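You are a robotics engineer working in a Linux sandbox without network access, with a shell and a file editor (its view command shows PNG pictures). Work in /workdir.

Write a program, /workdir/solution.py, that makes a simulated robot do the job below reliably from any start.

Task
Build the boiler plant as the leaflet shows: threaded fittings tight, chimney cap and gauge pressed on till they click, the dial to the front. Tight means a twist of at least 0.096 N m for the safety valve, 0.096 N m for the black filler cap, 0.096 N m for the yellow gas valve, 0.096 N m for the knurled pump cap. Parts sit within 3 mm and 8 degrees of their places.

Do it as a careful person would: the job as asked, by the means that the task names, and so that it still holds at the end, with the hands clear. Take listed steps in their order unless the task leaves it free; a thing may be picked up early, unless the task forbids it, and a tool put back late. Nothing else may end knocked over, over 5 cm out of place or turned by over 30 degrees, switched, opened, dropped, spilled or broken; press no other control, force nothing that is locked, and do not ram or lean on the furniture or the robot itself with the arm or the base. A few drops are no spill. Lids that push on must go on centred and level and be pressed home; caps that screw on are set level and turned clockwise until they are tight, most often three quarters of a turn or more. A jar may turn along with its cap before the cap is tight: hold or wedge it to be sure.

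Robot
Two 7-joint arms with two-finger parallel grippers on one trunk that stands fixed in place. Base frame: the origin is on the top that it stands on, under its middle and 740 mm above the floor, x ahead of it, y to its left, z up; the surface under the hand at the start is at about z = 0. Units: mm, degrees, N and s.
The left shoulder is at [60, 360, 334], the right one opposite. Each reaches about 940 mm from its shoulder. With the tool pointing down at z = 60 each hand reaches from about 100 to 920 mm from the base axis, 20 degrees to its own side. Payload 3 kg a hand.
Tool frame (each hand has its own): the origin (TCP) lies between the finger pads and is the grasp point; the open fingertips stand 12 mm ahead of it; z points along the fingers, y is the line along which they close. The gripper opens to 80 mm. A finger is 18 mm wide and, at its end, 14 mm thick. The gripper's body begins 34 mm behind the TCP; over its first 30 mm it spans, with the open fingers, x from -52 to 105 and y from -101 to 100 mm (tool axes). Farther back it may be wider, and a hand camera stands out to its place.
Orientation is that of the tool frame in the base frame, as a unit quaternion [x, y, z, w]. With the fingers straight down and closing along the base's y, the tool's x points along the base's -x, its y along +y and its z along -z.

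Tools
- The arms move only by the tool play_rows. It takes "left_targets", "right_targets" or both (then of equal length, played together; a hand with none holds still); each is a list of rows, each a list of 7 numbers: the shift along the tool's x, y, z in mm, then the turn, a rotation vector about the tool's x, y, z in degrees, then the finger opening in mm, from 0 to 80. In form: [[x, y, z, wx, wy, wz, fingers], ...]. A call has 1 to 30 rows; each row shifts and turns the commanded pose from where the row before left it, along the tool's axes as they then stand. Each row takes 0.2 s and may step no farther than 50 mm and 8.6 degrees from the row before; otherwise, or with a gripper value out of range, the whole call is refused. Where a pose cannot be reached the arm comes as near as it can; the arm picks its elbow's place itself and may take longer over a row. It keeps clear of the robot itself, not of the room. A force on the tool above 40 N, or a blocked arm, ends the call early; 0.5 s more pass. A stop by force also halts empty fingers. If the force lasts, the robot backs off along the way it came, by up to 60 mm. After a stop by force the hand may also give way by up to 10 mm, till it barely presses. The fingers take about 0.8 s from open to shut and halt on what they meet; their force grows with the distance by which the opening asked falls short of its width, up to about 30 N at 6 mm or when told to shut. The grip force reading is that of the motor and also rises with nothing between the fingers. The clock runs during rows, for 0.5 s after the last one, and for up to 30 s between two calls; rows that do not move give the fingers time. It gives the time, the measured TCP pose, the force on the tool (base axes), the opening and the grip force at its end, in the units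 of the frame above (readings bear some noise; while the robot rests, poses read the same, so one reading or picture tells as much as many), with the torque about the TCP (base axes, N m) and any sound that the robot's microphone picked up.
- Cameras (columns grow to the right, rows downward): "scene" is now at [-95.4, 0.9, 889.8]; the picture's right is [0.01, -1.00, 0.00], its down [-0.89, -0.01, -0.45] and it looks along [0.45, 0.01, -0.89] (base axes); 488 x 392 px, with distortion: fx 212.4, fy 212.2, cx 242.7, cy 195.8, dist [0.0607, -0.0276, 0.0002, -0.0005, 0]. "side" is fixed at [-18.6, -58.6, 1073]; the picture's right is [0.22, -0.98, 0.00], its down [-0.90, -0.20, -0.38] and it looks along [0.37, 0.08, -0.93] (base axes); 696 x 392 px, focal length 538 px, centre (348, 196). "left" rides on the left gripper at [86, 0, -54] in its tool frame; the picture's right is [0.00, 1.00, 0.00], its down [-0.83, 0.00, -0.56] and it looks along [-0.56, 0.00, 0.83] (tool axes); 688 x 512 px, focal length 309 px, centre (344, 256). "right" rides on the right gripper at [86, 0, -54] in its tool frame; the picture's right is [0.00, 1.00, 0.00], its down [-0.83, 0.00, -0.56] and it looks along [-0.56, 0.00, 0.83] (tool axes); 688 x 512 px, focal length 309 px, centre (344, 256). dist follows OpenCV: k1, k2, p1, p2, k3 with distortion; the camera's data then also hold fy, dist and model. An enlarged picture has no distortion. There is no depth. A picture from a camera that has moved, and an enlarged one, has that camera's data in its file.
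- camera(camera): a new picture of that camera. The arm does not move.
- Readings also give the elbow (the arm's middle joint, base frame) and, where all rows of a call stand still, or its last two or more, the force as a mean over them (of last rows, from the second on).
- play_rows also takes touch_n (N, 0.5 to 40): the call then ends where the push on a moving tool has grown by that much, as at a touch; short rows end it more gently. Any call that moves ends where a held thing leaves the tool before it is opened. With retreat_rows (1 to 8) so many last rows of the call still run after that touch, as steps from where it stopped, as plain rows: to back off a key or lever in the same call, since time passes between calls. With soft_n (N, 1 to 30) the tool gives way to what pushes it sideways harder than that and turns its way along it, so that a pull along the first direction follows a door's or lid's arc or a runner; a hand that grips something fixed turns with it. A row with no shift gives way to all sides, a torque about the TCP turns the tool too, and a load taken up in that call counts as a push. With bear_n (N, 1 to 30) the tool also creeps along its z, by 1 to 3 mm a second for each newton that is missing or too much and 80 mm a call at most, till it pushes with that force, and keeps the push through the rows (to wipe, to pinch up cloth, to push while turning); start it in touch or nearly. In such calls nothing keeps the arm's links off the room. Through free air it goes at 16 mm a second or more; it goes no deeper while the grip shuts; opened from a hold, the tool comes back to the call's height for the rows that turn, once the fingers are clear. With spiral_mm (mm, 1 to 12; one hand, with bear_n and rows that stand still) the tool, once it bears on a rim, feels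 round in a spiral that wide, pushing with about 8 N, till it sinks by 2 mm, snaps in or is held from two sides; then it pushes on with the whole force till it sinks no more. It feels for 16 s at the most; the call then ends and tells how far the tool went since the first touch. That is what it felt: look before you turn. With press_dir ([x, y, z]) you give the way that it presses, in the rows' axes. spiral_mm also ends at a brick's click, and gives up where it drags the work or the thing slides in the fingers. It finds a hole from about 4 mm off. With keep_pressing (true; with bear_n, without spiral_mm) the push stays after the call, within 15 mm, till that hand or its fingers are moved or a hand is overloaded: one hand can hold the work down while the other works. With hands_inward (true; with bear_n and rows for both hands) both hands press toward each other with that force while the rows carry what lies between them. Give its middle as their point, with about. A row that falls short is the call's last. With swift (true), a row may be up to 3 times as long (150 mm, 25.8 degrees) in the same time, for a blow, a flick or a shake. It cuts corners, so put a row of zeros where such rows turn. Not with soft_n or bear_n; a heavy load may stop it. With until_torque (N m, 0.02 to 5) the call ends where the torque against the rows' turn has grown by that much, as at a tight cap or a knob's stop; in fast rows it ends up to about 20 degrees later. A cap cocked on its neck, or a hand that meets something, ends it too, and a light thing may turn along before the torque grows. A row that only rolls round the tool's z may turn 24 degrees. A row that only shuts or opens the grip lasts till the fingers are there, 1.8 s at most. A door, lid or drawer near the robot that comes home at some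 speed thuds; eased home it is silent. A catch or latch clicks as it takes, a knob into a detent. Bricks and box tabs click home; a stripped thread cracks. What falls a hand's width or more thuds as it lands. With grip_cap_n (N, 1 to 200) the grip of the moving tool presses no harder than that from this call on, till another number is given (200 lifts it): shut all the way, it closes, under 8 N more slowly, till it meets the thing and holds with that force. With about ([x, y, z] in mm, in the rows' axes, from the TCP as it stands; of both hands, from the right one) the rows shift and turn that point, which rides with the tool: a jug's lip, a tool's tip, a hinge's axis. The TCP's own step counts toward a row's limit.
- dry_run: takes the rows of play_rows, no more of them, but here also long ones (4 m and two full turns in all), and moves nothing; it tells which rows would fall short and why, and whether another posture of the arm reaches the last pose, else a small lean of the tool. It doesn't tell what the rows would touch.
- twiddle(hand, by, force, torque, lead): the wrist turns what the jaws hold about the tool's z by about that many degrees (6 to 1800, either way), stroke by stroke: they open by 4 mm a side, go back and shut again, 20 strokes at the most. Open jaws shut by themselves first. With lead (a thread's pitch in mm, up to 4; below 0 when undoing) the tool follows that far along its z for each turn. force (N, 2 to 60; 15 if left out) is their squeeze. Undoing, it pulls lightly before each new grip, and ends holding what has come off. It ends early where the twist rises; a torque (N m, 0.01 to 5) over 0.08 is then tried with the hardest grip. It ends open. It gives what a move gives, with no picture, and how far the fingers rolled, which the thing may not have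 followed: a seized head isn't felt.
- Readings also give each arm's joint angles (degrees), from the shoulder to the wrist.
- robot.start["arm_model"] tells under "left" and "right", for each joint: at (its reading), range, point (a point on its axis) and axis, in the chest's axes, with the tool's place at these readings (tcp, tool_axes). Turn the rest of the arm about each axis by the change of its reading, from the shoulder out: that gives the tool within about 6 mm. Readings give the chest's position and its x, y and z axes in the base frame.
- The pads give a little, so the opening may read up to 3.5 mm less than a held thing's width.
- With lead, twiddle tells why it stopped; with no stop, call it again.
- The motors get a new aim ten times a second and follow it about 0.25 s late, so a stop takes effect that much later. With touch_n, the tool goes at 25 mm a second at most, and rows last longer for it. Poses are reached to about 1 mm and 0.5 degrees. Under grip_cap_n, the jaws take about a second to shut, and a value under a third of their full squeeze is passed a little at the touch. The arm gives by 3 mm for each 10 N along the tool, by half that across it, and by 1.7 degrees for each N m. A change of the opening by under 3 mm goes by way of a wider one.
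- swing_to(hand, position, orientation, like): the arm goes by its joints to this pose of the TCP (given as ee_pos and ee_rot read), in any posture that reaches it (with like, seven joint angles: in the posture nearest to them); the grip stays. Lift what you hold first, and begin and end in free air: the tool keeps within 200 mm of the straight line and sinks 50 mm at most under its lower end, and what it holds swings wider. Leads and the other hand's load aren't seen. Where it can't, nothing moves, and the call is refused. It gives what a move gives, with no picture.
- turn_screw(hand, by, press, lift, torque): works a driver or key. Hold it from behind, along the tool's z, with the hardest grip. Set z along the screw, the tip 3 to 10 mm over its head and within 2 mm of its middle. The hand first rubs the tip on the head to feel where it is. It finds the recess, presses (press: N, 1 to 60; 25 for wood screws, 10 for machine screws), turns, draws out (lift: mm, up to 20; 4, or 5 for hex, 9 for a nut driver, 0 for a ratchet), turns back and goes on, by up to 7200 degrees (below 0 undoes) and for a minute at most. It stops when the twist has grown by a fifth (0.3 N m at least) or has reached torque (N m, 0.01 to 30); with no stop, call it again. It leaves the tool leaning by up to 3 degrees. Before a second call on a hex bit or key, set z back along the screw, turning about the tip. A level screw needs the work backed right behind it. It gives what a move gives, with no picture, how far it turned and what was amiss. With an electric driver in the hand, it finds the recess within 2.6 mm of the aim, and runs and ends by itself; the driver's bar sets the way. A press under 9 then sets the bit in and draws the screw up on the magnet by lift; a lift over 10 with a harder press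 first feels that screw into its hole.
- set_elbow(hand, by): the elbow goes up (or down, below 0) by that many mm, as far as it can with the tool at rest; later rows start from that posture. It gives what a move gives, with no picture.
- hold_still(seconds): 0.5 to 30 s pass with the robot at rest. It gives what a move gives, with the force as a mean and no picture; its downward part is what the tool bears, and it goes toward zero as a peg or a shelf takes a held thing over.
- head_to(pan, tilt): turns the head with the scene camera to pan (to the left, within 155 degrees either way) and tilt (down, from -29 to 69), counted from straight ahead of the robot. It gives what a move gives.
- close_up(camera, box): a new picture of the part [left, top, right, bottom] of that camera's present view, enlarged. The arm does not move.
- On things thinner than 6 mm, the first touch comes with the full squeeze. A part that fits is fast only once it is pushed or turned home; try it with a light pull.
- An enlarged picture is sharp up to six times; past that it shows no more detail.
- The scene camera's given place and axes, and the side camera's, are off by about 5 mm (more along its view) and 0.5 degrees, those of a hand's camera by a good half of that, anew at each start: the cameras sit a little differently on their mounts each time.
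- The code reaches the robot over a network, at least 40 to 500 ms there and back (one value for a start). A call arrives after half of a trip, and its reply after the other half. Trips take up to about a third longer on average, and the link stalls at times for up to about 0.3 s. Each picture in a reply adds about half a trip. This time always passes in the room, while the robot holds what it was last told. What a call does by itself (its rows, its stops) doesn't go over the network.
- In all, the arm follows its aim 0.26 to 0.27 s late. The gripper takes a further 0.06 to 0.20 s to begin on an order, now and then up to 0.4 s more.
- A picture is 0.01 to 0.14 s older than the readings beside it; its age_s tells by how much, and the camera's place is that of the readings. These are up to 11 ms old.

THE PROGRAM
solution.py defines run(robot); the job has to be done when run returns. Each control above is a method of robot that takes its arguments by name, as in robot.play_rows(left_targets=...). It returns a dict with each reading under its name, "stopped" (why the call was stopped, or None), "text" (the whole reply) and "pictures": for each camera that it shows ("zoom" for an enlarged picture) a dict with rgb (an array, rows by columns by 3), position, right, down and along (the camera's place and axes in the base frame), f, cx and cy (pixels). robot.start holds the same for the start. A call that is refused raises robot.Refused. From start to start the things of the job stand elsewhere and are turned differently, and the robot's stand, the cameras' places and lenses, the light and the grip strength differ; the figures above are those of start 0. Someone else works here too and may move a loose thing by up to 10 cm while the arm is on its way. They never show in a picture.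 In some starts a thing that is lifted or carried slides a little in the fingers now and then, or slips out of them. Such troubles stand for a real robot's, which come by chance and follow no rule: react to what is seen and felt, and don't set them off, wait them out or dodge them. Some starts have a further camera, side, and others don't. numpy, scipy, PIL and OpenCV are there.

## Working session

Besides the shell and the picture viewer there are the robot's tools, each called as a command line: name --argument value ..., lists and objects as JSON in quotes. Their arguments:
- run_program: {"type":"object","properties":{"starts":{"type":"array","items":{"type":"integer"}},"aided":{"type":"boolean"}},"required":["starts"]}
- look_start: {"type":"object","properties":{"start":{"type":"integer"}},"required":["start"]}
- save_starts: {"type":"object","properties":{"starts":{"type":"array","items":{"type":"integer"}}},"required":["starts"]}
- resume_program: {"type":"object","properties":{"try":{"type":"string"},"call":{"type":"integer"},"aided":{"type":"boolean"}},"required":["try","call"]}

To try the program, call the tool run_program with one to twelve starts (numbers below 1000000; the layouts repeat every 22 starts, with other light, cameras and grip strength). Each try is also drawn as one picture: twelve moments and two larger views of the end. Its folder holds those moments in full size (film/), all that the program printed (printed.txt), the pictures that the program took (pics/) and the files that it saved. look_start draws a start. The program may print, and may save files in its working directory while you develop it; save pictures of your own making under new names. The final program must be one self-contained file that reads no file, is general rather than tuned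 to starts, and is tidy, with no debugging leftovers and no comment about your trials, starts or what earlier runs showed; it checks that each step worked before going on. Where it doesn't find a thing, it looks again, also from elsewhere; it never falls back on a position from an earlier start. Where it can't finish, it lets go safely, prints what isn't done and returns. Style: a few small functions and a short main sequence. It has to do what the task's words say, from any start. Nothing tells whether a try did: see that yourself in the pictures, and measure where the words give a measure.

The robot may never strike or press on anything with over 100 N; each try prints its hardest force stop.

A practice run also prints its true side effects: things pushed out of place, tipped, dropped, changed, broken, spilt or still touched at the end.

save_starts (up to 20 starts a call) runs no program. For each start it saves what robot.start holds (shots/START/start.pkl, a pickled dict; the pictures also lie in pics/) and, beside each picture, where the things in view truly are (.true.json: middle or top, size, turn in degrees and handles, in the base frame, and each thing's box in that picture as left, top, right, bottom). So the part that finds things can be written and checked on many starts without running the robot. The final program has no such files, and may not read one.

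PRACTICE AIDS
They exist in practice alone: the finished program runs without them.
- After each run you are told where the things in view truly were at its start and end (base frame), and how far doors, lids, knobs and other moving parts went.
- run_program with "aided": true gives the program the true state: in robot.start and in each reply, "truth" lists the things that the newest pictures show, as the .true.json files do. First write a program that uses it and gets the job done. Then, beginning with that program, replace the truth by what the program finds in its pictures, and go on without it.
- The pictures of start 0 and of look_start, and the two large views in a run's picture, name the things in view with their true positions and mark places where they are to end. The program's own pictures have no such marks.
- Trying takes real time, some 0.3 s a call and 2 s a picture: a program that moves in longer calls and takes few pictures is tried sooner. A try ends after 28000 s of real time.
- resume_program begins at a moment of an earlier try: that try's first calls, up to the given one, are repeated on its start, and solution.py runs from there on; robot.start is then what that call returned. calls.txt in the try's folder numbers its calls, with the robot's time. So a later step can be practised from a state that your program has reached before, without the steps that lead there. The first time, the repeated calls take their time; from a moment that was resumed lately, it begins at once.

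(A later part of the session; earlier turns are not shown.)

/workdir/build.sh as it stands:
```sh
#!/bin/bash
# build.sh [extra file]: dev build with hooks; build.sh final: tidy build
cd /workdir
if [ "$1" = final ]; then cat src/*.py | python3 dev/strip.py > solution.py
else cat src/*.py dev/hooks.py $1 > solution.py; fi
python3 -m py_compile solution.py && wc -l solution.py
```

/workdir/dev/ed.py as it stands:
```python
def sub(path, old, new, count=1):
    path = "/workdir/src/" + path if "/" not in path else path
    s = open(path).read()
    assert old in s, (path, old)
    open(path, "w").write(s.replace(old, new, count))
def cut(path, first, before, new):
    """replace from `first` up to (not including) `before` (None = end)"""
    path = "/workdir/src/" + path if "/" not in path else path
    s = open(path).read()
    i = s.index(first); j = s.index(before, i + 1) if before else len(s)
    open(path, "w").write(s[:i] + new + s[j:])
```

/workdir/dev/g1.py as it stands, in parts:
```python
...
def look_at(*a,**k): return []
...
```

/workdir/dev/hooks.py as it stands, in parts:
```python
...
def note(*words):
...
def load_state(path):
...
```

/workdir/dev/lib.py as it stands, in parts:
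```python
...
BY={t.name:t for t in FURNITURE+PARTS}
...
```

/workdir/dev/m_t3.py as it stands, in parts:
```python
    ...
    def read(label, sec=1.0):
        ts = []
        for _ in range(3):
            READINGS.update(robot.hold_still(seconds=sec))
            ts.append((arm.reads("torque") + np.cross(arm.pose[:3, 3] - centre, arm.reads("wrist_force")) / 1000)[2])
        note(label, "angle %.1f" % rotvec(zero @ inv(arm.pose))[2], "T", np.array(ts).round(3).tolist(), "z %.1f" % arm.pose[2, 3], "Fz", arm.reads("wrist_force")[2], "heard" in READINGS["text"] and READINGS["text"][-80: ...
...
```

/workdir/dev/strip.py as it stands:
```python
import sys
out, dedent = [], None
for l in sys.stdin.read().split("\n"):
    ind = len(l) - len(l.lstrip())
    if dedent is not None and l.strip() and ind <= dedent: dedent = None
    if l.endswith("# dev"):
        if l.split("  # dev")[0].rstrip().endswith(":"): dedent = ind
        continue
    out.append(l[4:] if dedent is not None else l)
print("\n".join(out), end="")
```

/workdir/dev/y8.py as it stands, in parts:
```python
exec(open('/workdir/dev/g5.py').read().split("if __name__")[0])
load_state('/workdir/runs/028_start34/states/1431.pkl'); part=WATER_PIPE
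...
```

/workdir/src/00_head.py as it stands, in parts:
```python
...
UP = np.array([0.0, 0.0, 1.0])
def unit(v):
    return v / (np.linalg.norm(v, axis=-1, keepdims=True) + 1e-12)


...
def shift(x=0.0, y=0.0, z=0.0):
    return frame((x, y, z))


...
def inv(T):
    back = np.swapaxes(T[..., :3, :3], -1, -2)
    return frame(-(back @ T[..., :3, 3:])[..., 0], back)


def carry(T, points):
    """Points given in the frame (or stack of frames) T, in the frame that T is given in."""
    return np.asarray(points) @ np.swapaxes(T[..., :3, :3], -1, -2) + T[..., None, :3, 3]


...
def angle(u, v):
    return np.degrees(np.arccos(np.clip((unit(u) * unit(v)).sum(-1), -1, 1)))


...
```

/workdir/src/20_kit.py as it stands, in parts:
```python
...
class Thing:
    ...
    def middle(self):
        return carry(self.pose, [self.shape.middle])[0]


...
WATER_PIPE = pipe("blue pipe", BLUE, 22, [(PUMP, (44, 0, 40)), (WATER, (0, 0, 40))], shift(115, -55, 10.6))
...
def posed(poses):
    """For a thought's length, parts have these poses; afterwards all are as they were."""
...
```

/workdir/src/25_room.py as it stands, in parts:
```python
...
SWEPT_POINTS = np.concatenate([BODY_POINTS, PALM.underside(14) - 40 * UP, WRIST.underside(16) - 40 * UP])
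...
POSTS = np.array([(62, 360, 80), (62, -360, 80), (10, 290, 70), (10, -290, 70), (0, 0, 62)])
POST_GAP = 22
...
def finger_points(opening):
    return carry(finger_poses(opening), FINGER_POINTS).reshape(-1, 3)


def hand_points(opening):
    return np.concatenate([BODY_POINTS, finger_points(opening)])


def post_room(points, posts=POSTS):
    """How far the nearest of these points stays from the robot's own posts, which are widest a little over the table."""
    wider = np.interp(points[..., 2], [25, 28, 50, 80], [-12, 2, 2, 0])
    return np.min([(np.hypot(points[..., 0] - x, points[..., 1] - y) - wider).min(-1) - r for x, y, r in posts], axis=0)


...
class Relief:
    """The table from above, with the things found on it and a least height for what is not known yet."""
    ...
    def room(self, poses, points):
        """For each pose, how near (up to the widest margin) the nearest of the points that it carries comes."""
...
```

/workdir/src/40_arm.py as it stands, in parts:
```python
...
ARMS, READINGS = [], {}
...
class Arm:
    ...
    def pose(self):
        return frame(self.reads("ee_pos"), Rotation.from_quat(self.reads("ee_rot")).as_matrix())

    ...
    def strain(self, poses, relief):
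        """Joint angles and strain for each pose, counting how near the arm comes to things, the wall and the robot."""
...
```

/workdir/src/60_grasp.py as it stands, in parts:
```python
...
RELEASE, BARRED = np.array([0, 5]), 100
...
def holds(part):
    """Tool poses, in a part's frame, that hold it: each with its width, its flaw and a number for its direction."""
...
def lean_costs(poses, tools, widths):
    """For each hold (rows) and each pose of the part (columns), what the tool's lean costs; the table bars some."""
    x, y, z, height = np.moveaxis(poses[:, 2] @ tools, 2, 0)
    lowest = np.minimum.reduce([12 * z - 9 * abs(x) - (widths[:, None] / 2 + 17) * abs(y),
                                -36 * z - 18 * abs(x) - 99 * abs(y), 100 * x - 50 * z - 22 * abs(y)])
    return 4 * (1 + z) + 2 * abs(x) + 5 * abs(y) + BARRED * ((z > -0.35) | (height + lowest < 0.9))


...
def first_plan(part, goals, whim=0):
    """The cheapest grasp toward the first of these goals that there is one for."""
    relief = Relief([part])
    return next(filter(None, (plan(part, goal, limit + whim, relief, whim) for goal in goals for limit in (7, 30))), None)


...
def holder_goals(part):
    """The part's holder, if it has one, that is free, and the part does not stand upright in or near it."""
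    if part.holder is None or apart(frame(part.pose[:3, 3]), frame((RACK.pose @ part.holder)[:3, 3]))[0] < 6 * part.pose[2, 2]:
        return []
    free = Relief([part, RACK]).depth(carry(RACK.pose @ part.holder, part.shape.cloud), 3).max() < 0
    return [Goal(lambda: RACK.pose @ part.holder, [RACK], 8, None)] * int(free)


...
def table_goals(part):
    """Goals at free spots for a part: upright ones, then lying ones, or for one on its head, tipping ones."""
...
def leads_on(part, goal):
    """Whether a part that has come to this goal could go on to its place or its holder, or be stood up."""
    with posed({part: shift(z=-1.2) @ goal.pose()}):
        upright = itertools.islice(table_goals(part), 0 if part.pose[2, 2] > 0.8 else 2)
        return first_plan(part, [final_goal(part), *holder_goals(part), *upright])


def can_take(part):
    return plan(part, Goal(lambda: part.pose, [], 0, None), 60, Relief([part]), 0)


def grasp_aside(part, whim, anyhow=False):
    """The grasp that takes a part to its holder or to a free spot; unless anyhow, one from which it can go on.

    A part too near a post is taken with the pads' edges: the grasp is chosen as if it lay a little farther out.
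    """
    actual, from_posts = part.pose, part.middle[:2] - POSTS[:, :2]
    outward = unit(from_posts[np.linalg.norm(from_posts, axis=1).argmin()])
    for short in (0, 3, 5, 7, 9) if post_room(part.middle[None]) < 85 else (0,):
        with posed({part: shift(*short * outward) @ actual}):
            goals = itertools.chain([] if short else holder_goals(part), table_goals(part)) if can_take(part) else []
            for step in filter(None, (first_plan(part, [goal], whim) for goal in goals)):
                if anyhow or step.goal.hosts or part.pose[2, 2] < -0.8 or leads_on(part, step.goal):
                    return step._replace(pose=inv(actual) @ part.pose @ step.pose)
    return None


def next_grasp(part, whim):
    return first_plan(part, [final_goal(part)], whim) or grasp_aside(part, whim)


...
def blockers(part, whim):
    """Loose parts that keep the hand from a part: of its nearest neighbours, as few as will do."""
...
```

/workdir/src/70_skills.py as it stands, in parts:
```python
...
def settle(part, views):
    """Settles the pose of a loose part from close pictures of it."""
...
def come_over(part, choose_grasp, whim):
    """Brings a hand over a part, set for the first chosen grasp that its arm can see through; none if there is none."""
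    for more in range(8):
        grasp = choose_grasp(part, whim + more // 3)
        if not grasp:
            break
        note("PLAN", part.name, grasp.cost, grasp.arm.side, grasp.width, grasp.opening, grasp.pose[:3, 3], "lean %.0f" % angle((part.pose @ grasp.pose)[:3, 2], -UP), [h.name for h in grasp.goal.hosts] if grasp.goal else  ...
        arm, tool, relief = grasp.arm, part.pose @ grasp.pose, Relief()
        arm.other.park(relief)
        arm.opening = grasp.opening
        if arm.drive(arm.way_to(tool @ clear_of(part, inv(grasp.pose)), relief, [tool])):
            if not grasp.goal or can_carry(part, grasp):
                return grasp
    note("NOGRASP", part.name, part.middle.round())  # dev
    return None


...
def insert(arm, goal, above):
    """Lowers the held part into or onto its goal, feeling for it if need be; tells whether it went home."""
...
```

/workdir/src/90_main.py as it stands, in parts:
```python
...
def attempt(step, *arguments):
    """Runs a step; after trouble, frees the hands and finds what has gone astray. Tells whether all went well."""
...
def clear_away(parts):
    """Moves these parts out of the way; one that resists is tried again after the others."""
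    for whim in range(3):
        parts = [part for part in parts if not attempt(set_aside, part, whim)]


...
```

```bash
cd /workdir; export OMP_NUM_THREADS=1 OPENBLAS_NUM_THREADS=1; cat dev/g5.py; time python3 dev/g6.py runs/034_start32/states/1362.pkl:blue_pipe data/state10.pkl:blue_pipe; grep -n "blue pipe" runs/028_start32/log.txt | head -20
```

```text
# hard parts: which have no grasp at all with only the furniture round them
exec(open('/workdir/dev/lib.py').read())
boot(0)
def show(g,part):
    if not g: return 'NONE'
    W=g.pose; T=part.pose@W; kind='table' if not g.goal.hosts else 'holder' if g.goal.hosts==[RACK] else 'final'
    return '%s %.1f %s w%.0f/%.0f lean%.0f/%.0f'%(kind,g.cost,g.arm.side[0],g.width,g.opening,angle(T[:3,2],-UP),angle((g.goal.pose()@W)[:3,2],-UP))
if __name__=='__main__':
  for n in map(int,sys.argv[1:]):
    load_state(f'data/state{n}.pkl')
    for part in PARTS:
        r=post_room(part.middle[None],POSTS[:2])+80; r0=np.hypot(*part.middle[:2])
        if min(r,r0)<170 or part.middle[0]>560:
            with posed({p:None for p in PARTS if p is not part}):
                t=time.process_time(); g=first_plan(part,itertools.islice(table_goals(part),0,None,3))
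                if not g or g.cost>12: print(n,part.name,part.middle.round(),'r %.0f t%.0f'%(r,angle(part.pose[:3,2],UP)),show(g,part),'%.1fs'%(time.process_time()-t),flush=True)
runs/034_start32/states/1362.pkl blue pipe 21414 holds 160 poses [ 191.01 -333.45    6.09] [-0.75 -0.66 -0.  ] [-0.66  0.75 -0.03]
  l tot 63.2 ik 0.1 strain 0.1 post -12.4 fing 1.1 body 7.5 flaw 6.7 w 12 lean 20 [ 186. -318.   16.] [ 0.7  0.6 -0.3]
  l tot 63.2 ik 0.1 strain 0.1 post -12.4 fing 1.1 body 7.5 flaw 6.7 w 12 lean 20 [ 186. -318.   16.] [ 0.7  0.6 -0.3]
  l tot 75.3 ik 0.0 strain 3.0 post -17.9 fing 2.0 body 16.9 flaw 8.8 w 12 lean 15 [ 185. -318.   17.] [ 0.7  0.6 -0.3]
  l tot 75.3 ik 0.0 strain 3.0 post -17.9 fing 2.0 body 16.9 flaw 8.8 w 12 lean 15 [ 185. -318.   17.] [ 0.7  0.6 -0.3]
  r tot 171.6 ik 108.5 strain 108.5 post -12.4 fing 1.1 body 7.5 flaw 6.7 w 12 lean 20 [ 186. -318.   16.] [ 0.7  0.6 -0.3]
  r tot 171.6 ik 108.5 strain 108.5 post -12.4 fing 1.1 body 7.5 flaw 6.7 w 12 lean 20 [ 186. -318.   16.] [ 0.7  0.6 -0.3]
  r tot 173.0 ik 0.7 strain 0.7 post 3.8 fing 1.2 body -13.7 flaw 12.2 w 12 lean 55 [ 186. -317.   16.] [-0.5 -0.4  0.8]
  r tot 173.0 ik 0.7 strain 0.7 post 3.8 fing 1.2 body -13.7 flaw 12.2 w 12 lean 55 [ 186. -317.   16.] [-0.5 -0.4  0.8]
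   => NONE 0s
data/state10.pkl blue pipe 21414 holds 298 poses [ 193.11 -334.63    7.04] [-0.74 -0.67 -0.  ] [-0.67  0.74 -0.03]
  l tot 131.1 ik 0.0 strain 18.7 post -33.0 fing 3.0 body 7.3 flaw 4.4 w 12 lean 2 [ 183. -323.   16.] [0.7 0.7 0. ]
  l tot 131.1 ik 0.0 strain 18.7 post -33.0 fing 3.0 body 7.3 flaw 4.4 w 12 lean 2 [ 183. -323.   16.] [0.7 0.7 0. ]
  l tot 136.3 ik 0.0 strain 18.1 post -33.1 fing 1.3 body 5.0 flaw 2.5 w 12 lean 2 [ 183. -323.   14.] [0.7 0.7 0. ]
  l tot 136.3 ik 0.0 strain 18.1 post -33.1 fing 1.3 body 5.0 flaw 2.5 w 12 lean 2 [ 183. -323.   14.] [0.7 0.7 0. ]
  r tot 184.9 ik 3.9 strain 3.9 post -23.8 fing -6.7 body -4.1 flaw 10.8 w 49 lean 48 [ 190. -332.   18.] [-0.4  0.5  0.7]
  r tot 184.9 ik 3.9 strain 3.9 post -23.8 fing -6.7 body -4.1 flaw 10.8 w 49 lean 48 [ 190. -332.   18.] [-0.4  0.5  0.7]
  r tot 199.0 ik 4.0 strain 4.0 post -25.2 fing -7.9 body -5.3 flaw 9.0 w 49 lean 48 [ 189. -331.   17.] [-0.4  0.5  0.7]
  r tot 199.0 ik 4.0 strain 4.0 post -25.2 fing -7.9 body -5.3 flaw 9.0 w 49 lean 48 [ 189. -331.   17.] [-0.4  0.5  0.7]
   => NONE 0s
96:[ 237 cpu  18 t 118.0]   guess blue pipe [ 191. -333.    6.] 0.59 0.59 | [ 346. -412.   17.] -0.06 -0.06 | [ 343. -358.   19.] -0.17 -0.17 | [ 306. -193.   35.] -0.25 -0.25 |
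109:[ 247 cpu  22 t 118.0]   choose blue pipe [ 190.77 -333.2     6.17] tilt 91 0.22 0.99 0.58 t91 | 0.22 1.01 0.58 t91
117:[ 257 cpu  25 t 118.0]   guess blue pipe [ 191. -333.    7.] 0.74 0.74 | [ 136. -368.   38.] -0.00 -0.00 | [ 164. -366.   21.] -0.17 -0.17 | [ 195. -308.   16.] 0.00 0.00 | [ 195. -299.   33.] -0.12 -0.12 | [ 202. -315.   27.] 0.01 0.01 | [146.  81.  20.] 0.00 0.00 | [148.  74.  20.] 0.00 0.00 | [463. 431.  15.] 0.00 0.00 | [469. 388.  20.] 0.00 0.00 | [471. 382.  20.] 0.00 0.00 | [500. 349.  33.] 0.00 0.00 | [500. 327.  30.] 0.00 0.00 |
118:[ 258 cpu  25 t 118.0]   choose blue pipe [ 190.86 -333.23    6.25] tilt 91 0.24 1.00 0.75 t91 | 0.23 1.00 0.73 t91
119:[ 261 cpu  26 t 118.0]   guess blue pipe [ 191. -333.    7.] 0.75 1.85 | [ 136. -373.   36.] 0.00 0.18 | [ 133. -357.   37.] -0.00 0.33 | [ 160. -362.   18.] -0.05 0.26 | [ 206. -319.   28.] 0.03 0.62 | [ 194. -307.   18.] -0.00 0.53 | [ 206. -318.   28.] 0.02 0.60 | [145.  72.  22.] 0.00 0.00 | [144.  75.  23.] 0.00 0.00 | [148.  72.  21.] 0.00 0.00 | [457. 420.  22.] 0.00 0.91 | [453. 421.  23.] 0.00 1.00 | [456. 434.  20.] 0.00 0.98 | [468. 379.  22.] 0.00 0.00 | [467. 382.  23.] 0.00 0.00 | [471. 379.  21.] 0.00 0.00 | [505. 337.  33.] 0.00 0.00 | [502. 349.  35.] 0.00 0.00 | [505. 323.  30.] 0.00 0.00 | [483. 354.  22.] 0.00 0.00 | [482. 357.  23.] 0.00 0.00 | [486. 354.  21.] 0.00 0.00 | [488. 292.  22.] 0.00 0.00 | [487. 295.  23.] 0.00 0.00 | [492. 292.  21.] 0.00 0.00 | [196. 154.  22.] 0.00 0.00 | [195. 157.  23.] 0.00 0.00 | [199. 154.  21.] 0.00 0.00 | [ 110. -344.   23.] 0.00 0.00 | [ 111. -343.   23.] 0.00 0.00 | [ 117. -343.   21.] 0.00 0.00 |
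120:[ 261 cpu  26 t 118.0]   choose blue pipe [ 190.94 -333.34    6.35] tilt 91 0.24 1.00 0.75 t91 | 0.24 1.00 0.75 t91
1777:[6072 cpu 163 t2882.9]   guess blue pipe [ 191. -334.    7.] 0.54 0.91 | [ 189. -326.    8.] 0.00 0.00 | [ 190. -335.    6.] 0.42 0.76 | [323. -35.  25.] 0.09 0.07 |
1779:[6073 cpu 163 t2882.9]   choose blue pipe [ 191.07 -333.42    6.08] tilt 91 0.24 1.00 0.52 t91 | 0.24 1.00 0.52 t91
1783:[6076 cpu 166 t2882.9]   guess blue pipe [ 191. -334.    7.] 0.52 1.25 | [ 190. -333.    6.] 0.44 1.24 | [ 201. -318.   25.] -0.13 -0.13 | [ 191. -334.    7.] 0.52 1.22 | [ 157. -333.    6.] -0.06 0.09 | [320. -19.  35.] 0.08 0.27 | [437. -31.  26.] 0.00 0.41 | [424. -44.  30.] 0.00 0.88 | [310. 132.  20.] 0.00 0.00 | [312. 126.  20.] 0.00 0.00 | [422.  60.  31.] 0.00 0.34 | [415.  54.  29.] 0.00 0.45 | [407.  24.  20.] 0.00 0.00 | [409.  18.  20.] 0.00 0.00 |
1785:[6077 cpu 167 t2882.9]   choose blue pipe [ 191.13 -333.43    6.15] tilt 91 0.23 1.00 0.52 t91 | 0.24 1.00 0.52 t91
1789:[6081 cpu 172 t2882.9]   guess blue pipe [ 191. -334.    7.] 0.55 1.65 | [ 191. -333.    7.] 0.56 1.78 | [ 167. -334.   10.] -0.01 0.29 | [ 199. -318.   26.] -0.14 0.32 | [ 191. -333.    7.] 0.47 1.51 | [ 159. -328.    7.] -0.09 0.26 | [ 155. -350.   13.] -0.15 0.17 | [321. -44.  34.] 0.10 0.40 | [314. -16.  39.] 0.09 0.45 | [323. -21.  30.] 0.09 0.38 | [437. -28.  29.] 0.00 0.84 | [309. 123.  22.] 0.00 0.00 | [308. 126.  23.] 0.00 0.00 | [312. 123.  21.] 0.00 0.00 | [407.  78.  38.] -0.00 0.50 | [406.  16.  22.] 0.00 0.00 | [405.  19.  23.] 0.00 0.00 | [410.  15.  21.] 0.00 0.00 | [411.  82.  22.] 0.00 0.00 | [411.  85.  23.] 0.00 0.00 | [415.  82.  21.] 0.00 0.00 | [ 639. -669.   38.] 0.00 0.09 | [ 612. -669.   42.] 0.00 0.11 | [ 619. -677.   37.] 0.00 0.09 | [ 670. -669.   36.] 0.00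 0.13 | [ 643. -670.   42.] 0.00 0.12 | [ 650. -677.   37.] 0.00 0.17 | [690. 549.  36.] 0.00 0.14 |
1790:[6082 cpu 172 t2882.9]   choose blue pipe [ 190.97 -333.56    6.29] tilt 91 0.27 1.00 0.54 t91 | 0.27 1.00 0.54 t91
1910:[6358 cpu 185 t3065.5]   guess blue pipe [ 191. -333.    7.] 0.54 0.89 | [ 202. -316.   26.] -0.13 -0.13 | [ 191. -336.    7.] 0.38 0.70 | [ 191. -333.    7.] 0.53 0.92 |
1911:[6358 cpu 185 t3065.5]   choose blue pipe [ 191.07 -333.31    6.37] tilt 91 0.26 1.00 0.54 t91 | 0.26 1.00 0.53 t91
1916:[6360 cpu 187 t3065.5]   guess blue pipe [ 191. -333.    7.] 0.54 1.25 | [ 191. -333.    7.] 0.53 1.25 | [ 202. -317.   26.] -0.13 -0.13 | [ 191. -335.    6.] 0.49 1.18 | [ 163. -320.    9.] -0.06 0.22 | [ 191. -333.    6.] 0.53 1.31 | [ 201. -321.   27.] -0.21 -0.21 | [310. 132.  20.] 0.00 0.00 | [312. 126.  20.] 0.00 0.00 | [412.   4.  20.] 0.00 0.00 | [414.  -3.  20.] 0.00 0.00 | [412.  35.  20.] 0.00 0.00 | [414.  28.  20.] 0.00 0.00 | [412.  65.  20.] 0.00 0.00 | [414.  59.  20.] 0.00 0.00 |
1917:[6361 cpu 187 t3065.5]   choose blue pipe [ 191.05 -333.3     6.33] tilt 91 0.26 1.00 0.53 t91 | 0.26 1.00 0.54 t91
1922:[6364 cpu 191 t3065.5]   guess blue pipe [ 191. -333.    7.] 0.54 1.62 | [ 204. -318.   27.] -0.17 0.30 | [ 191. -333.    7.] 0.49 1.53 | [ 164. -346.    6.] 0.02 0.48 | [ 159. -326.    7.] -0.06 0.28 | [ 200. -343.   18.] -0.10 0.48 | [ 201. -320.   27.] -0.18 0.27 | [ 180. -346.   26.] -0.25 0.00 | [309. 123.  22.] 0.00 0.00 | [308. 126.  23.] 0.00 0.00 | [312. 123.  21.] 0.00 0.00 | [411.  -5.  22.] 0.00 0.00 | [411.  -2.  23.] 0.00 0.00 | [415.  -5.  21.] 0.00 0.00 | [411.  26.  22.] 0.00 0.00 | [411.  29.  23.] 0.00 0.00 | [415.  26.  21.] 0.00 0.00 | [411.  57.  22.] 0.00 0.00 | [411.  60.  23.] 0.00 0.00 | [415.  56.  21.] 0.00 0.00 |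 [425. 148.  23.] 0.00 1.35 | [438. 146.  29.] 0.00 0.67 | [412. 125.  33.] 0.00 0.70 | [ 628. -681.   40.] 0.00 0.23 | [ 612. -670.   42.] 0.00 0.16 | [ 619. -677.   37.] 0.00 0.14 | [ 658. -670.   37.] 0.00 0.10 | [ 642. -669.   42.] 0.00 0.07 | [ 650. -677.   37.] 0.00 0.11 | [675. 570.  41.] 0.00 0.13 | [660. 566.  43.] 0.00 0.01 | [672. 567.  44.] 0.00 0.04 |
1923:[6365 cpu 191 t3065.5]   choose blue pipe [ 191.01 -333.49    6.18] tilt 91 0.23 1.00 0.53 t91 | 0.23 0.99 0.54 t91
real	0m4.487s
user	0m4.254s
sys	0m0.222s
```

```bash
cd /workdir; export OMP_NUM_THREADS=1 OPENBLAS_NUM_THREADS=1; cat > dev/g7.py <<'EOF'
exec(open('/workdir/dev/g5.py').read().split("if __name__")[0])
for a in sys.argv[1:]:
    path,n=a.split(':'); part=BY[n.replace('_',' ')]; load_state(path)
    actual, from_posts = part.pose, part.middle[:2] - POSTS[:, :2]
    outward = unit(from_posts[np.linalg.norm(from_posts, axis=1).argmin()])
    for up in (0,.5,1,1.5,2):
      for short in (0,3,5,7,9,12,15):
        with posed({part: shift(*short*outward,up)@actual}):
            g=can_take(part)
            if g:
                T=part.pose@g.pose
                W=inv(T)@actual
                print(up,short,'%.1f'%g.cost,g.arm.side,g.width,g.opening,'lean %.0f'%angle(T[:3,2],-UP),T[:3,3].round(1),'sleeve ends in tool',carry(W,[(-12,0,36),(12,0,36)]).round(1).tolist())
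EOF
time python3 dev/g7.py runs/034_start32/states/1362.pkl:blue_pipe data/state10.pkl:blue_pipe
```

```text
0 12 19.2 left 11.9 18.9 lean 20 [ 197.3 -315.3   16.3] sleeve ends in tool [[-0.9, -6.0, 11.4], [-23.4, -6.0, 19.6]]
0 15 19.8 left 11.9 18.9 lean 20 [ 200.2 -314.7   16.3] sleeve ends in tool [[-3.4, -7.5, 12.3], [-25.9, -7.5, 20.5]]
0.5 12 16.7 left 11.9 27.9 lean 20 [ 197.3 -315.3   16.8] sleeve ends in tool [[-0.7, -6.0, 11.9], [-23.3, -6.0, 20.1]]
0.5 15 18.3 left 11.9 18.9 lean 20 [ 200.2 -314.7   16.8] sleeve ends in tool [[-3.2, -7.5, 12.7], [-25.7, -7.5, 20.9]]
1 7 18.3 left 11.9 18.9 lean 25 [ 193.1 -315.8   16.7] sleeve ends in tool [[3.4, -3.5, 10.5], [-18.3, -3.5, 20.6]]
1 9 18.3 left 11.9 18.9 lean 25 [ 195.  -315.3   16.7] sleeve ends in tool [[1.8, -4.5, 11.2], [-19.9, -4.5, 21.3]]
1 12 16.6 left 11.9 27.9 lean 20 [ 197.3 -315.3   17.3] sleeve ends in tool [[-0.5, -6.0, 12.4], [-23.1, -6.0, 20.6]]
1 15 17.7 left 11.9 18.9 lean 20 [ 200.2 -314.7   17.3] sleeve ends in tool [[-3.0, -7.5, 13.2], [-25.6, -7.5, 21.4]]
1.5 7 15.5 left 11.9 27.9 lean 25 [ 193.1 -315.8   17.2] sleeve ends in tool [[3.6, -3.5, 10.9], [-18.1, -3.5, 21.1]]
1.5 9 15.5 left 11.9 27.9 lean 25 [ 195.  -315.3   17.2] sleeve ends in tool [[2.1, -4.5, 11.6], [-19.7, -4.5, 21.8]]
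1.5 12 15.5 left 11.9 27.9 lean 25 [ 198.  -314.7   17.2] sleeve ends in tool [[-0.3, -6.0, 12.7], [-22.1, -6.0, 22.8]]
1.5 15 17.7 left 11.9 18.9 lean 20 [ 200.2 -314.7   17.8] sleeve ends in tool [[-2.8, -7.5, 13.7], [-25.4, -7.5, 21.9]]
2 7 14.0 left 11.9 27.9 lean 25 [ 193.1 -315.8   17.7] sleeve ends in tool [[3.9, -3.6, 11.4], [-17.9, -3.6, 21.5]]
2 9 14.0 left 11.9 27.9 lean 25 [ 195.  -315.3   17.7] sleeve ends in tool [[2.3, -4.5, 12.1], [-19.5, -4.5, 22.2]]
2 12 14.0 left 11.9 27.9 lean 25 [ 198.  -314.7   17.7] sleeve ends in tool [[-0.1, -6.0, 13.1], [-21.9, -6.0, 23.3]]
2 15 17.3 left 11.9 18.9 lean 20 [ 199.7 -315.3   16.1] sleeve ends in tool [[-2.7, -7.5, 11.8], [-25.2, -7.5, 20.0]]
real	0m4.703s
user	0m4.526s
sys	0m0.176s
```

```bash
cd /workdir; export OMP_NUM_THREADS=1 OPENBLAS_NUM_THREADS=1; cat > tmp/p1.py <<'EOF'
exec(open('/workdir/dev/g5.py').read().split("if __name__")[0])
part=WATER_PIPE; load_state('runs/034_start32/states/1362.pkl')
actual, from_posts = part.pose, part.middle[:2] - POSTS[:, :2]
outward = unit(from_posts[np.linalg.norm(from_posts, axis=1).argmin()])
for short,up in ((7,1),(12,0)):
  with posed({part: shift(*short*outward,up)@actual}):
    g=can_take(part); T=part.pose@g.pose
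  pts=hand_points(19)
  for post in POSTS[[1,3]]:
    r=post_room(carry(T,pts)[:,None],[post]); k=np.argsort(r)[:40:8]
    print(post,r[k].round(1),pts[k].round().tolist())
EOF
python3 tmp/p1.py; ls dev; grep -h "DRY" runs/028_start*/log.txt | cut -c25-200 | grep -i -v "reach" | head -30
```

```text
[  62 -360   80] [22.3 28.  30.4 31.9 33.5] [[-53.0, -17.0, -41.0], [-50.0, -9.0, -41.0], [-46.0, -10.0, -41.0], [-50.0, 0.0, -41.0], [-47.0, -17.0, -56.0]]
[  10 -290   70] [52.9 57.7 59.7 61.6 62.6] [[-20.0, -102.0, -40.0], [-14.0, -102.0, -40.0], [-20.0, -96.0, -51.0], [-10.0, -92.0, -34.0], [-8.0, -96.0, -34.0]]
[  62 -360   80] [21.5 26.7 29.5 31.1 32.2] [[-53.0, -17.0, -41.0], [-53.0, -17.0, -56.0], [-50.0, -5.0, -41.0], [-53.0, -6.0, -56.0], [-53.0, 0.0, -51.0]]
[  10 -290   70] [53.2 57.4 59.4 61.5 63.3] [[-20.0, -102.0, -40.0], [-20.0, -90.0, -40.0], [-20.0, -102.0, -57.0], [-20.0, -102.0, -62.0], [-20.0, -96.0, -62.0]]
ba.py
base.py
calib0.py
d1.py
d2.py
d3.py
d4.py
d5.py
dims.py
ed.py
ends.py
ev.sh
f1.py
g1.py
g2.py
g3.py
g4.py
g5.py
g6.py
g7.py
g8.py
g9.py
gm.py
h1.py
hooks.py
kit0.py
lg.sh
lib.py
m_hand.py
m_in.py
m_marks.py
m_survey.py
m_t1.py
m_t2.py
m_t3.py
m_t4.py
marks.py
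mont.py
o1.py
p1.py
p2.py
p3.py
p4.py
p5.py
p6.py
raw.sh
stats.py
strip.py
v1.py
v2.py
v3.py
v4.py
v5.py
y1.py
y2.py
y3.py
y4.py
y5.py
y6.py
y7.py
y8.py
y9.py
```

```bash
cd /workdir; export OMP_NUM_THREADS=1 OPENBLAS_NUM_THREADS=1; cat > tmp/p1.py <<'EOF'
exec(open('/workdir/dev/g5.py').read().split("if __name__")[0])
part=WATER_PIPE; load_state('runs/034_start32/states/1362.pkl')
relief=Relief([part])
widths,flaws,kinds,tools=holds(part)
for up in (0,1,2):
    poses=shift(z=up)@part.pose@part.twins
    lean=lean_costs(poses,tools,widths); k,t=np.nonzero(lean<BARRED); T=poses[t]@tools[k]
    sel=[i for i in range(len(T)) if widths[k[i]]<12 and T[i,0,0]>0.3 and angle(T[i,:3,2],-UP)>22 and T[i,2,0]<0 and t[i]==0]
    for i in sel:
        pr=post_room(carry(T[i],hand_points(19)))-POST_GAP
        if pr>-15: print(up,'lean %.0f'%angle(T[i,:3,2],-UP),'y %.2f'%T[i,2,1],T[i,:3,3].round(1),'flaw %.1f post %.1f'%(flaws[k[i]],pr),'room',relief.room(T[i:i+1],finger_points(19)),relief.room(T[i:i+1],SWEPT_POINTS),ARMS[0].strain(T[i:i+1],relief)[1])
EOF
python3 tmp/p1.py
```

```text
1 lean 25 y 0.03 [ 186.2 -317.2   16.7] flaw 5.7 post -6.6 room [1.16] [4.56] [0.14]
1 lean 30 y 0.03 [ 185.4 -317.9   17.1] flaw 7.1 post -2.5 room [1.42] [-2.11] [0.22]
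2 lean 25 y 0.03 [ 186.2 -317.2   17.7] flaw 5.7 post -6.5 room [2.16] [5.] [0.14]
2 lean 30 y 0.03 [ 183.  -320.    17.3] flaw 4.5 post -5.4 room [1.57] [-1.96] [0.22]
2 lean 30 y 0.03 [ 185.4 -317.9   18.1] flaw 7.1 post -2.4 room [2.42] [-1.11] [0.22]
```

```bash
cd /workdir; export OMP_NUM_THREADS=1 OPENBLAS_NUM_THREADS=1; cat dev/ed.py; python3 - <<'EOF'
import sys; sys.path.insert(0,'dev')
from ed import *
cut('60_grasp.py','def grasp_aside','def next_grasp','''def grasp_aside(part, whim, anyhow=False):
    """The grasp that takes a part to its holder or to a free spot; unless anyhow, one from which it can go on.

    A part that lies too low or too near a post is taken with the pads' edges: the grasp is chosen as if it lay
    a little higher and farther out.
    """
    actual, from_posts = part.pose, part.middle[:2] - POSTS[:, :2]
    outward = unit(from_posts[np.linalg.norm(from_posts, axis=1).argmin()])
    edgeways = itertools.product((0, 3, 5, 7, 9, 12) if post_room(part.middle[None]) < 85 else (0,), (0, 1.2))
    for out, up in sorted(edgeways, key=lambda way: way[0] + 4 * way[1]):
        with posed({part: shift(*out * outward, up) @ actual}):
            goals = itertools.chain([] if out or up else holder_goals(part), table_goals(part))
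            for step in filter(None, (first_plan(part, [goal], whim) for goal in goals if can_take(part))):
                if anyhow or step.goal.hosts or part.pose[2, 2] < -0.8 or leads_on(part, step.goal):
                    return step._replace(pose=inv(actual) @ part.pose @ step.pose)
    return None


''')
sub('60_grasp.py','''            for step in filter(None, (first_plan(part, [goal], whim) for goal in goals if can_take(part))):
''','''            for step in filter(None, (first_plan(part, [goal], whim) for goal in goals)) if can_take(part) else ():
''')
EOF
time python3 dev/g6.py runs/034_start32/states/1362.pkl:blue_pipe | tail -1
cat > dev/m_t5.py <<'EOF'


def build():
    for k in range(4):
        note("ROUND", k)
        if attempt(set_aside, WATER_PIPE, k):
            break
    v = look_at(WATER_PIPE.middle, 50, [WATER_PIPE])
    settle(WATER_PIPE, v)
EOF
./build.sh dev/m_t5.py; echo "9 4500" > limits
```

```text
def sub(path, old, new, count=1):
    path = "/workdir/src/" + path if "/" not in path else path
    s = open(path).read()
    assert old in s, (path, old)
    open(path, "w").write(s.replace(old, new, count))
def cut(path, first, before, new):
    """replace from `first` up to (not including) `before` (None = end)"""
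    path = "/workdir/src/" + path if "/" not in path else path
    s = open(path).read()
    i = s.index(first); j = s.index(before, i + 1) if before else len(s)
    open(path, "w").write(s[:i] + new + s[j:])
   => table 15.7 l w12/28 lean25/25 2s
2115 solution.py
real	0m5.410s
user	0m5.131s
sys	0m0.280s
```

run_program --starts '[10,32]'

```text
start 10: the program ran to its end; ended at 194 s after 107 calls; force stops 0; side effects: none; picture: runs/035_start10/film.png
truly, at the start (base frame, mm): boiler bedplate middle [380.0, 50.0, 7.0], turned -90.0 degrees; ceramic burner middle [328.0, 381.0, 34.0], turned -78.0 degrees; boiler saddle middle [201.0, 404.0, 33.0], turned 41.0 degrees; boiler saddle middle [203.0, 319.0, 31.0], turned -105.0 degrees; copper boiler middle [479.0, 372.0, 47.0], turned -78.0 degrees; steam dome middle [347.0, -413.0, 15.0], turned -23.0 degrees; black chimney middle [311.0, 218.0, 40.0], turned 59.0 degrees; red gas tank middle [150.0, 88.0, 31.0], turned 177.0 degrees; blue water tank middle [209.0, 167.0, 24.0], turned -146.0 degrees; hand pump middle [405.0, 402.0, 34.0], turned -78.0 degrees; wing valve middle [231.0, -5.0, 10.0], turned -52.0 degrees; pump ram middle [418.0, -415.0, 24.0], turned -19.0 degrees; yellow gas pipe middle [444.0, -206.0, 31.0], turned 98.0 degrees; white feed pipe middle [181.0, -262.0, 21.0], turned -86.0 degrees; blue water pipe middle [192.0, -333.0, 7.0], turned -138.0 degrees; safety valve middle [363.0, 70.0, 30.0], turned 137.0 degrees
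truly, at the end (base frame, mm): boiler bedplate middle [380.0, 50.0, 7.0], turned -90.0 degrees; ceramic burner middle [328.0, 381.0, 34.0], turned -78.0 degrees; boiler saddle middle [201.0, 404.0, 33.0], turned 41.0 degrees; boiler saddle middle [203.0, 319.0, 31.0], turned -105.0 degrees; copper boiler middle [479.0, 372.0, 47.0], turned -78.0 degrees; steam dome middle [347.0, -413.0, 15.0], turned -23.0 degrees; black chimney middle [311.0, 218.0, 40.0], turned 59.0 degrees; red gas tank middle [150.0, 88.0, 31.0], turned 177.0 degrees; blue water tank middle [209.0, 167.0, 24.0], turned -146.0 degrees; hand pump middle [405.0, 402.0, 34.0], turned -78.0 degrees; wing valve middle [231.0, -5.0, 10.0], turned -52.0 degrees; pump ram middle [418.0, -415.0, 24.0], turned -19.0 degrees; yellow gas pipe middle [444.0, -206.0, 31.0], turned 98.0 degrees; white feed pipe middle [181.0, -262.0, 21.0], turned -86.0 degrees; blue water pipe middle [192.0, -333.0, 7.0], turned -138.0 degrees; safety valve middle [363.0, 70.0, 30.0], turned 137.0 degrees
Not done: left saddle, right saddle, burner, boiler, filler cap, safety valve, chimney, dome, gauge, chimney cap, pump, water tank, gas tank, wing valve, pump cap, gas valve, pump ram, yellow pipe, white pipe, blue pipe

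start 32: the program ran to its end; ended at 203 s after 107 calls; force stops 0; side effects: none; picture: runs/035_start32/film.png
truly, at the start (base frame, mm): boiler bedplate middle [380.0, 50.0, 7.0], turned -90.0 degrees; ceramic burner middle [328.0, 381.0, 34.0], turned -78.0 degrees; boiler saddle middle [201.0, 404.0, 33.0], turned 41.0 degrees; boiler saddle middle [203.0, 319.0, 31.0], turned -105.0 degrees; copper boiler middle [479.0, 372.0, 47.0], turned -78.0 degrees; steam dome middle [347.0, -413.0, 15.0], turned -23.0 degrees; black chimney middle [311.0, 218.0, 40.0], turned 59.0 degrees; red gas tank middle [150.0, 88.0, 31.0], turned 177.0 degrees; blue water tank middle [209.0, 167.0, 24.0], turned -146.0 degrees; hand pump middle [405.0, 402.0, 34.0], turned -78.0 degrees; wing valve middle [231.0, -5.0, 10.0], turned -52.0 degrees; pump ram middle [418.0, -415.0, 24.0], turned -19.0 degrees; yellow gas pipe middle [444.0, -206.0, 31.0], turned 98.0 degrees; white feed pipe middle [181.0, -263.0, 21.0], turned -86.0 degrees; blue water pipe middle [192.0, -334.0, 7.0], turned -138.0 degrees; safety valve middle [363.0, 70.0, 30.0], turned 137.0 degrees
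truly, at the end (base frame, mm): boiler bedplate middle [380.0, 50.0, 7.0], turned -90.0 degrees; ceramic burner middle [328.0, 381.0, 34.0], turned -78.0 degrees; boiler saddle middle [201.0, 404.0, 33.0], turned 41.0 degrees; boiler saddle middle [203.0, 319.0, 31.0], turned -105.0 degrees; copper boiler middle [479.0, 372.0, 47.0], turned -78.0 degrees; steam dome middle [347.0, -413.0, 15.0], turned -23.0 degrees; black chimney middle [311.0, 218.0, 40.0], turned 59.0 degrees; red gas tank middle [150.0, 88.0, 31.0], turned 177.0 degrees; blue water tank middle [209.0, 167.0, 24.0], turned -146.0 degrees; hand pump middle [405.0, 402.0, 34.0], turned -78.0 degrees; wing valve middle [231.0, -5.0, 10.0], turned -52.0 degrees; pump ram middle [418.0, -415.0, 24.0], turned -19.0 degrees; yellow gas pipe middle [444.0, -206.0, 31.0], turned 98.0 degrees; white feed pipe middle [181.0, -263.0, 21.0], turned -86.0 degrees; blue water pipe middle [192.0, -334.0, 7.0], turned -138.0 degrees; safety valve middle [363.0, 70.0, 30.0], turned 137.0 degrees
Not done: left saddle, right saddle, burner, boiler, filler cap, safety valve, chimney, dome, gauge, chimney cap, pump, water tank, gas tank, wing valve, pump cap, gas valve, pump ram, yellow pipe, white pipe, blue pipe
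```

```bash
cd /workdir; for s in 10 32; do grep -v "play\|view\|travel\|guess" runs/035_start$s/log.txt | sed -n '/ROUND 0/,$p' | cut -c1-220 | head -30; done
```

```text
[ 121 cpu  28 t 113.8] ROUND 0
[ 144 cpu  29 t 152.2]   choose blue pipe [ 192.51 -333.89    6.01] tilt 92 0.46 0.99 0.39 t92 | 0.46 1.01 0.39 t92
[ 144 cpu  29 t 152.2] inspect blue pipe 0.46 0.39 [ 193. -334.    6.] tilt 92 d[ 0.23 -0.16  0.81] tilt 1.0 yaw -0.3
[ 146 cpu  31 t 152.2] NOGRASP blue pipe [ 193. -334.    6.]
[ 146 cpu  31 t 152.2] TROUBLE the blue pipe cannot be moved aside
[ 146 cpu  31 t 152.2] ROUND 1
[ 155 cpu  32 t 162.7]   choose blue pipe [ 192.44 -333.69    6.  ] tilt 92 0.47 1.01 0.40 t92 | 0.47 0.99 0.41 t92
[ 155 cpu  32 t 162.7] inspect blue pipe 0.47 0.41 [ 192. -334.    6.] tilt 92 d[-0.15  0.09  0.19] tilt 0.3 yaw -0.0
[ 155 cpu  32 t 162.7] NOGRASP blue pipe [ 192. -334.    6.]
[ 155 cpu  32 t 162.7] TROUBLE the blue pipe cannot be moved aside
[ 155 cpu  32 t 162.7] ROUND 2
[ 162 cpu  33 t 171.1]   choose blue pipe [ 192.34 -333.63    5.82] tilt 92 0.46 0.99 0.38 t92 | 0.46 1.01 0.38 t92
[ 162 cpu  33 t 171.1] inspect blue pipe 0.46 0.38 [ 192. -334.    6.] tilt 92 d[ 0.11 -0.24  0.12] tilt 0.3 yaw -0.0
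[ 162 cpu  33 t 171.1] NOGRASP blue pipe [ 192. -334.    6.]
[ 162 cpu  33 t 171.1] TROUBLE the blue pipe cannot be moved aside
[ 162 cpu  33 t 171.1] ROUND 3
[ 169 cpu  34 t 179.4]   choose blue pipe [ 192.41 -333.8     6.1 ] tilt 92 0.46 1.00 0.39 t92 | 0.47 1.00 0.38 t92
[ 169 cpu  34 t 179.4] inspect blue pipe 0.46 0.39 [ 192. -334.    6.] tilt 92 d[ 0.    0.34 -0.18] tilt 0.2 yaw 0.2
[ 170 cpu  34 t 179.4] NOGRASP blue pipe [ 192. -334.    6.]
[ 170 cpu  34 t 179.4] TROUBLE the blue pipe cannot be moved aside
[ 177 cpu  35 t 188.2]   choose blue pipe [ 192.74 -333.76    6.17] tilt 92 0.47 0.99 0.39 t92 | 0.48 1.01 0.39 t92
[ 177 cpu  35 t 188.2] inspect blue pipe 0.48 0.39 [ 193. -334.    6.] tilt 92 d[-0.21 -0.01 -0.2 ] tilt 0.3 yaw -0.2
[ 122 cpu  29 t 116.7] ROUND 0
[ 146 cpu  30 t 157.6]   choose blue pipe [ 191.22 -333.37    6.02] tilt 92 0.42 1.00 0.39 t92 | 0.42 1.00 0.39 t92
[ 146 cpu  30 t 157.6] inspect blue pipe 0.42 0.39 [ 191. -333.    6.] tilt 92 d[-0.22  0.01 -0.24] tilt 0.7 yaw 0.1
[ 148 cpu  32 t 157.6] NOGRASP blue pipe [ 191. -333.    6.]
[ 148 cpu  32 t 157.6] TROUBLE the blue pipe cannot be moved aside
[ 148 cpu  32 t 157.6] ROUND 1
[ 157 cpu  33 t 168.6]   choose blue pipe [ 191.3  -333.57    6.23] tilt 92 0.43 1.01 0.40 t92 | 0.42 0.98 0.41 t92
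[ 157 cpu  33 t 168.6] inspect blue pipe 0.43 0.40 [ 191. -334.    6.] tilt 92 d[ 0.06  0.23 -0.21] tilt 0.1 yaw -0.1
[ 157 cpu  33 t 168.6] NOGRASP blue pipe [ 191. -334.    6.]
[ 157 cpu  33 t 168.6] TROUBLE the blue pipe cannot be moved aside
[ 157 cpu  33 t 168.6] ROUND 2
[ 164 cpu  34 t 177.8]   choose blue pipe [ 191.26 -333.53    6.26] tilt 92 0.44 1.01 0.40 t92 | 0.43 0.99 0.40 t92
[ 164 cpu  34 t 177.8] inspect blue pipe 0.44 0.40 [ 191. -334.    6.] tilt 92 d[0.   0.02 0.06] tilt 0.0 yaw 0.1
[ 165 cpu  34 t 177.8] NOGRASP blue pipe [ 191. -334.    6.]
[ 165 cpu  34 t 177.8] TROUBLE the blue pipe cannot be moved aside
[ 165 cpu  34 t 177.8] ROUND 3
[ 173 cpu  35 t 187.1]   choose blue pipe [ 191.47 -333.64    6.34] tilt 92 0.45 1.02 0.40 t92 | 0.42 0.97 0.41 t92
[ 173 cpu  35 t 187.1] inspect blue pipe 0.45 0.40 [ 191. -334.    6.] tilt 92 d[-0.11  0.1  -0.22] tilt 0.1 yaw 0.1
[ 173 cpu  35 t 187.1] NOGRASP blue pipe [ 191. -334.    6.]
[ 173 cpu  35 t 187.1] TROUBLE the blue pipe cannot be moved aside
[ 180 cpu  36 t 196.1]   choose blue pipe [ 190.96 -333.34    5.94] tilt 92 0.43 1.00 0.40 t92 | 0.44 1.00 0.40 t92
[ 180 cpu  36 t 196.1] inspect blue pipe 0.44 0.40 [ 191. -333.    6.] tilt 92 d[ 0.15 -0.42  0.58] tilt 0.1 yaw -0.1
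```

```bash
cd /workdir; cat > dev/m_t5.py <<'EOF'


def build():
    for k in range(5):
        note("ROUND", k)
        if attempt(set_aside, WATER_PIPE, 0):
            break
        b = blockers(WATER_PIPE, 0)
        note("BLOCKERS", [p.name for p in b])
        clear_away(b)
    v = look_at(WATER_PIPE.middle, 50, [WATER_PIPE])
    settle(WATER_PIPE, v)
EOF
./build.sh dev/m_t5.py
```

```text
2118 solution.py
```

run_program --starts '[10,32]'

```text
start 10: the program ran to its end; ended at 881 s after 411 calls; force stops 0; side effects: none; picture: runs/036_start10/film.png
truly, at the start (base frame, mm): boiler bedplate middle [380.0, 50.0, 7.0], turned -90.0 degrees; ceramic burner middle [328.0, 381.0, 34.0], turned -78.0 degrees; boiler saddle middle [201.0, 404.0, 33.0], turned 41.0 degrees; boiler saddle middle [203.0, 319.0, 31.0], turned -105.0 degrees; copper boiler middle [479.0, 372.0, 47.0], turned -78.0 degrees; steam dome middle [347.0, -413.0, 15.0], turned -23.0 degrees; black chimney middle [311.0, 218.0, 40.0], turned 59.0 degrees; red gas tank middle [150.0, 88.0, 31.0], turned 177.0 degrees; blue water tank middle [209.0, 167.0, 24.0], turned -146.0 degrees; hand pump middle [405.0, 402.0, 34.0], turned -78.0 degrees; wing valve middle [231.0, -5.0, 10.0], turned -52.0 degrees; pump ram middle [418.0, -415.0, 24.0], turned -19.0 degrees; yellow gas pipe middle [444.0, -206.0, 31.0], turned 98.0 degrees; white feed pipe middle [181.0, -262.0, 21.0], turned -86.0 degrees; blue water pipe middle [192.0, -333.0, 7.0], turned -138.0 degrees; safety valve middle [363.0, 70.0, 30.0], turned 137.0 degrees
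truly, at the end (base frame, mm): boiler bedplate middle [380.0, 50.0, 7.0], turned -90.0 degrees; ceramic burner middle [328.0, 381.0, 34.0], turned -78.0 degrees; boiler saddle middle [201.0, 404.0, 33.0], turned 41.0 degrees; boiler saddle middle [203.0, 319.0, 31.0], turned -105.0 degrees; copper boiler middle [479.0, 372.0, 47.0], turned -78.0 degrees; steam dome middle [347.0, -413.0, 15.0], turned -23.0 degrees; black chimney middle [311.0, 218.0, 40.0], turned 59.0 degrees; red gas tank middle [150.0, 88.0, 31.0], turned 177.0 degrees; blue water tank middle [209.0, 167.0, 24.0], turned -146.0 degrees; hand pump middle [405.0, 402.0, 34.0], turned -78.0 degrees; wing valve middle [231.0, -5.0, 10.0], turned -52.0 degrees; pump ram middle [418.0, -415.0, 24.0], turned -19.0 degrees; yellow gas pipe middle [466.0, -198.0, 17.0], turned 91.0 degrees; white feed pipe middle [490.0, -165.0, 32.0], turned 104.0 degrees; blue water pipe middle [191.0, -330.0, 7.0], turned -141.0 degrees; safety valve middle [363.0, 70.0, 30.0], turned 137.0 degrees
Not done: left saddle, right saddle, burner, boiler, filler cap, safety valve, chimney, dome, gauge, chimney cap, pump, water tank, gas tank, wing valve, pump cap, gas valve, pump ram, yellow pipe, white pipe, blue pipe

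start 32: the program ran to its end; ended at 317 s after 149 calls; force stops 0; side effects: none; picture: runs/036_start32/film.png
truly, at the start (base frame, mm): boiler bedplate middle [380.0, 50.0, 7.0], turned -90.0 degrees; ceramic burner middle [328.0, 381.0, 34.0], turned -78.0 degrees; boiler saddle middle [201.0, 404.0, 33.0], turned 41.0 degrees; boiler saddle middle [203.0, 319.0, 31.0], turned -105.0 degrees; copper boiler middle [479.0, 372.0, 47.0], turned -78.0 degrees; steam dome middle [347.0, -413.0, 15.0], turned -23.0 degrees; black chimney middle [311.0, 218.0, 40.0], turned 59.0 degrees; red gas tank middle [150.0, 88.0, 31.0], turned 177.0 degrees; blue water tank middle [209.0, 167.0, 24.0], turned -146.0 degrees; hand pump middle [405.0, 402.0, 34.0], turned -78.0 degrees; wing valve middle [231.0, -5.0, 10.0], turned -52.0 degrees; pump ram middle [418.0, -415.0, 24.0], turned -19.0 degrees; yellow gas pipe middle [444.0, -206.0, 31.0], turned 98.0 degrees; white feed pipe middle [181.0, -263.0, 21.0], turned -86.0 degrees; blue water pipe middle [192.0, -334.0, 7.0], turned -138.0 degrees; safety valve middle [363.0, 70.0, 30.0], turned 137.0 degrees
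truly, at the end (base frame, mm): boiler bedplate middle [380.0, 50.0, 7.0], turned -90.0 degrees; ceramic burner middle [328.0, 381.0, 34.0], turned -78.0 degrees; boiler saddle middle [201.0, 404.0, 33.0], turned 41.0 degrees; boiler saddle middle [203.0, 319.0, 31.0], turned -105.0 degrees; copper boiler middle [479.0, 372.0, 47.0], turned -78.0 degrees; steam dome middle [347.0, -413.0, 15.0], turned -23.0 degrees; black chimney middle [311.0, 218.0, 40.0], turned 59.0 degrees; red gas tank middle [150.0, 88.0, 31.0], turned 177.0 degrees; blue water tank middle [209.0, 167.0, 24.0], turned -146.0 degrees; hand pump middle [405.0, 402.0, 34.0], turned -78.0 degrees; wing valve middle [231.0, -5.0, 10.0], turned -52.0 degrees; pump ram middle [418.0, -415.0, 24.0], turned -19.0 degrees; yellow gas pipe middle [446.0, -205.0, 31.0], turned 98.0 degrees; white feed pipe middle [477.0, -172.0, 32.0], turned 102.0 degrees; blue water pipe middle [228.0, -76.0, 7.0], turned 131.0 degrees; safety valve middle [363.0, 70.0, 30.0], turned 137.0 degrees
Not done: left saddle, right saddle, burner, boiler, filler cap, safety valve, chimney, dome, gauge, chimney cap, pump, water tank, gas tank, wing valve, pump cap, gas valve, pump ram, yellow pipe, white pipe, blue pipe
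```

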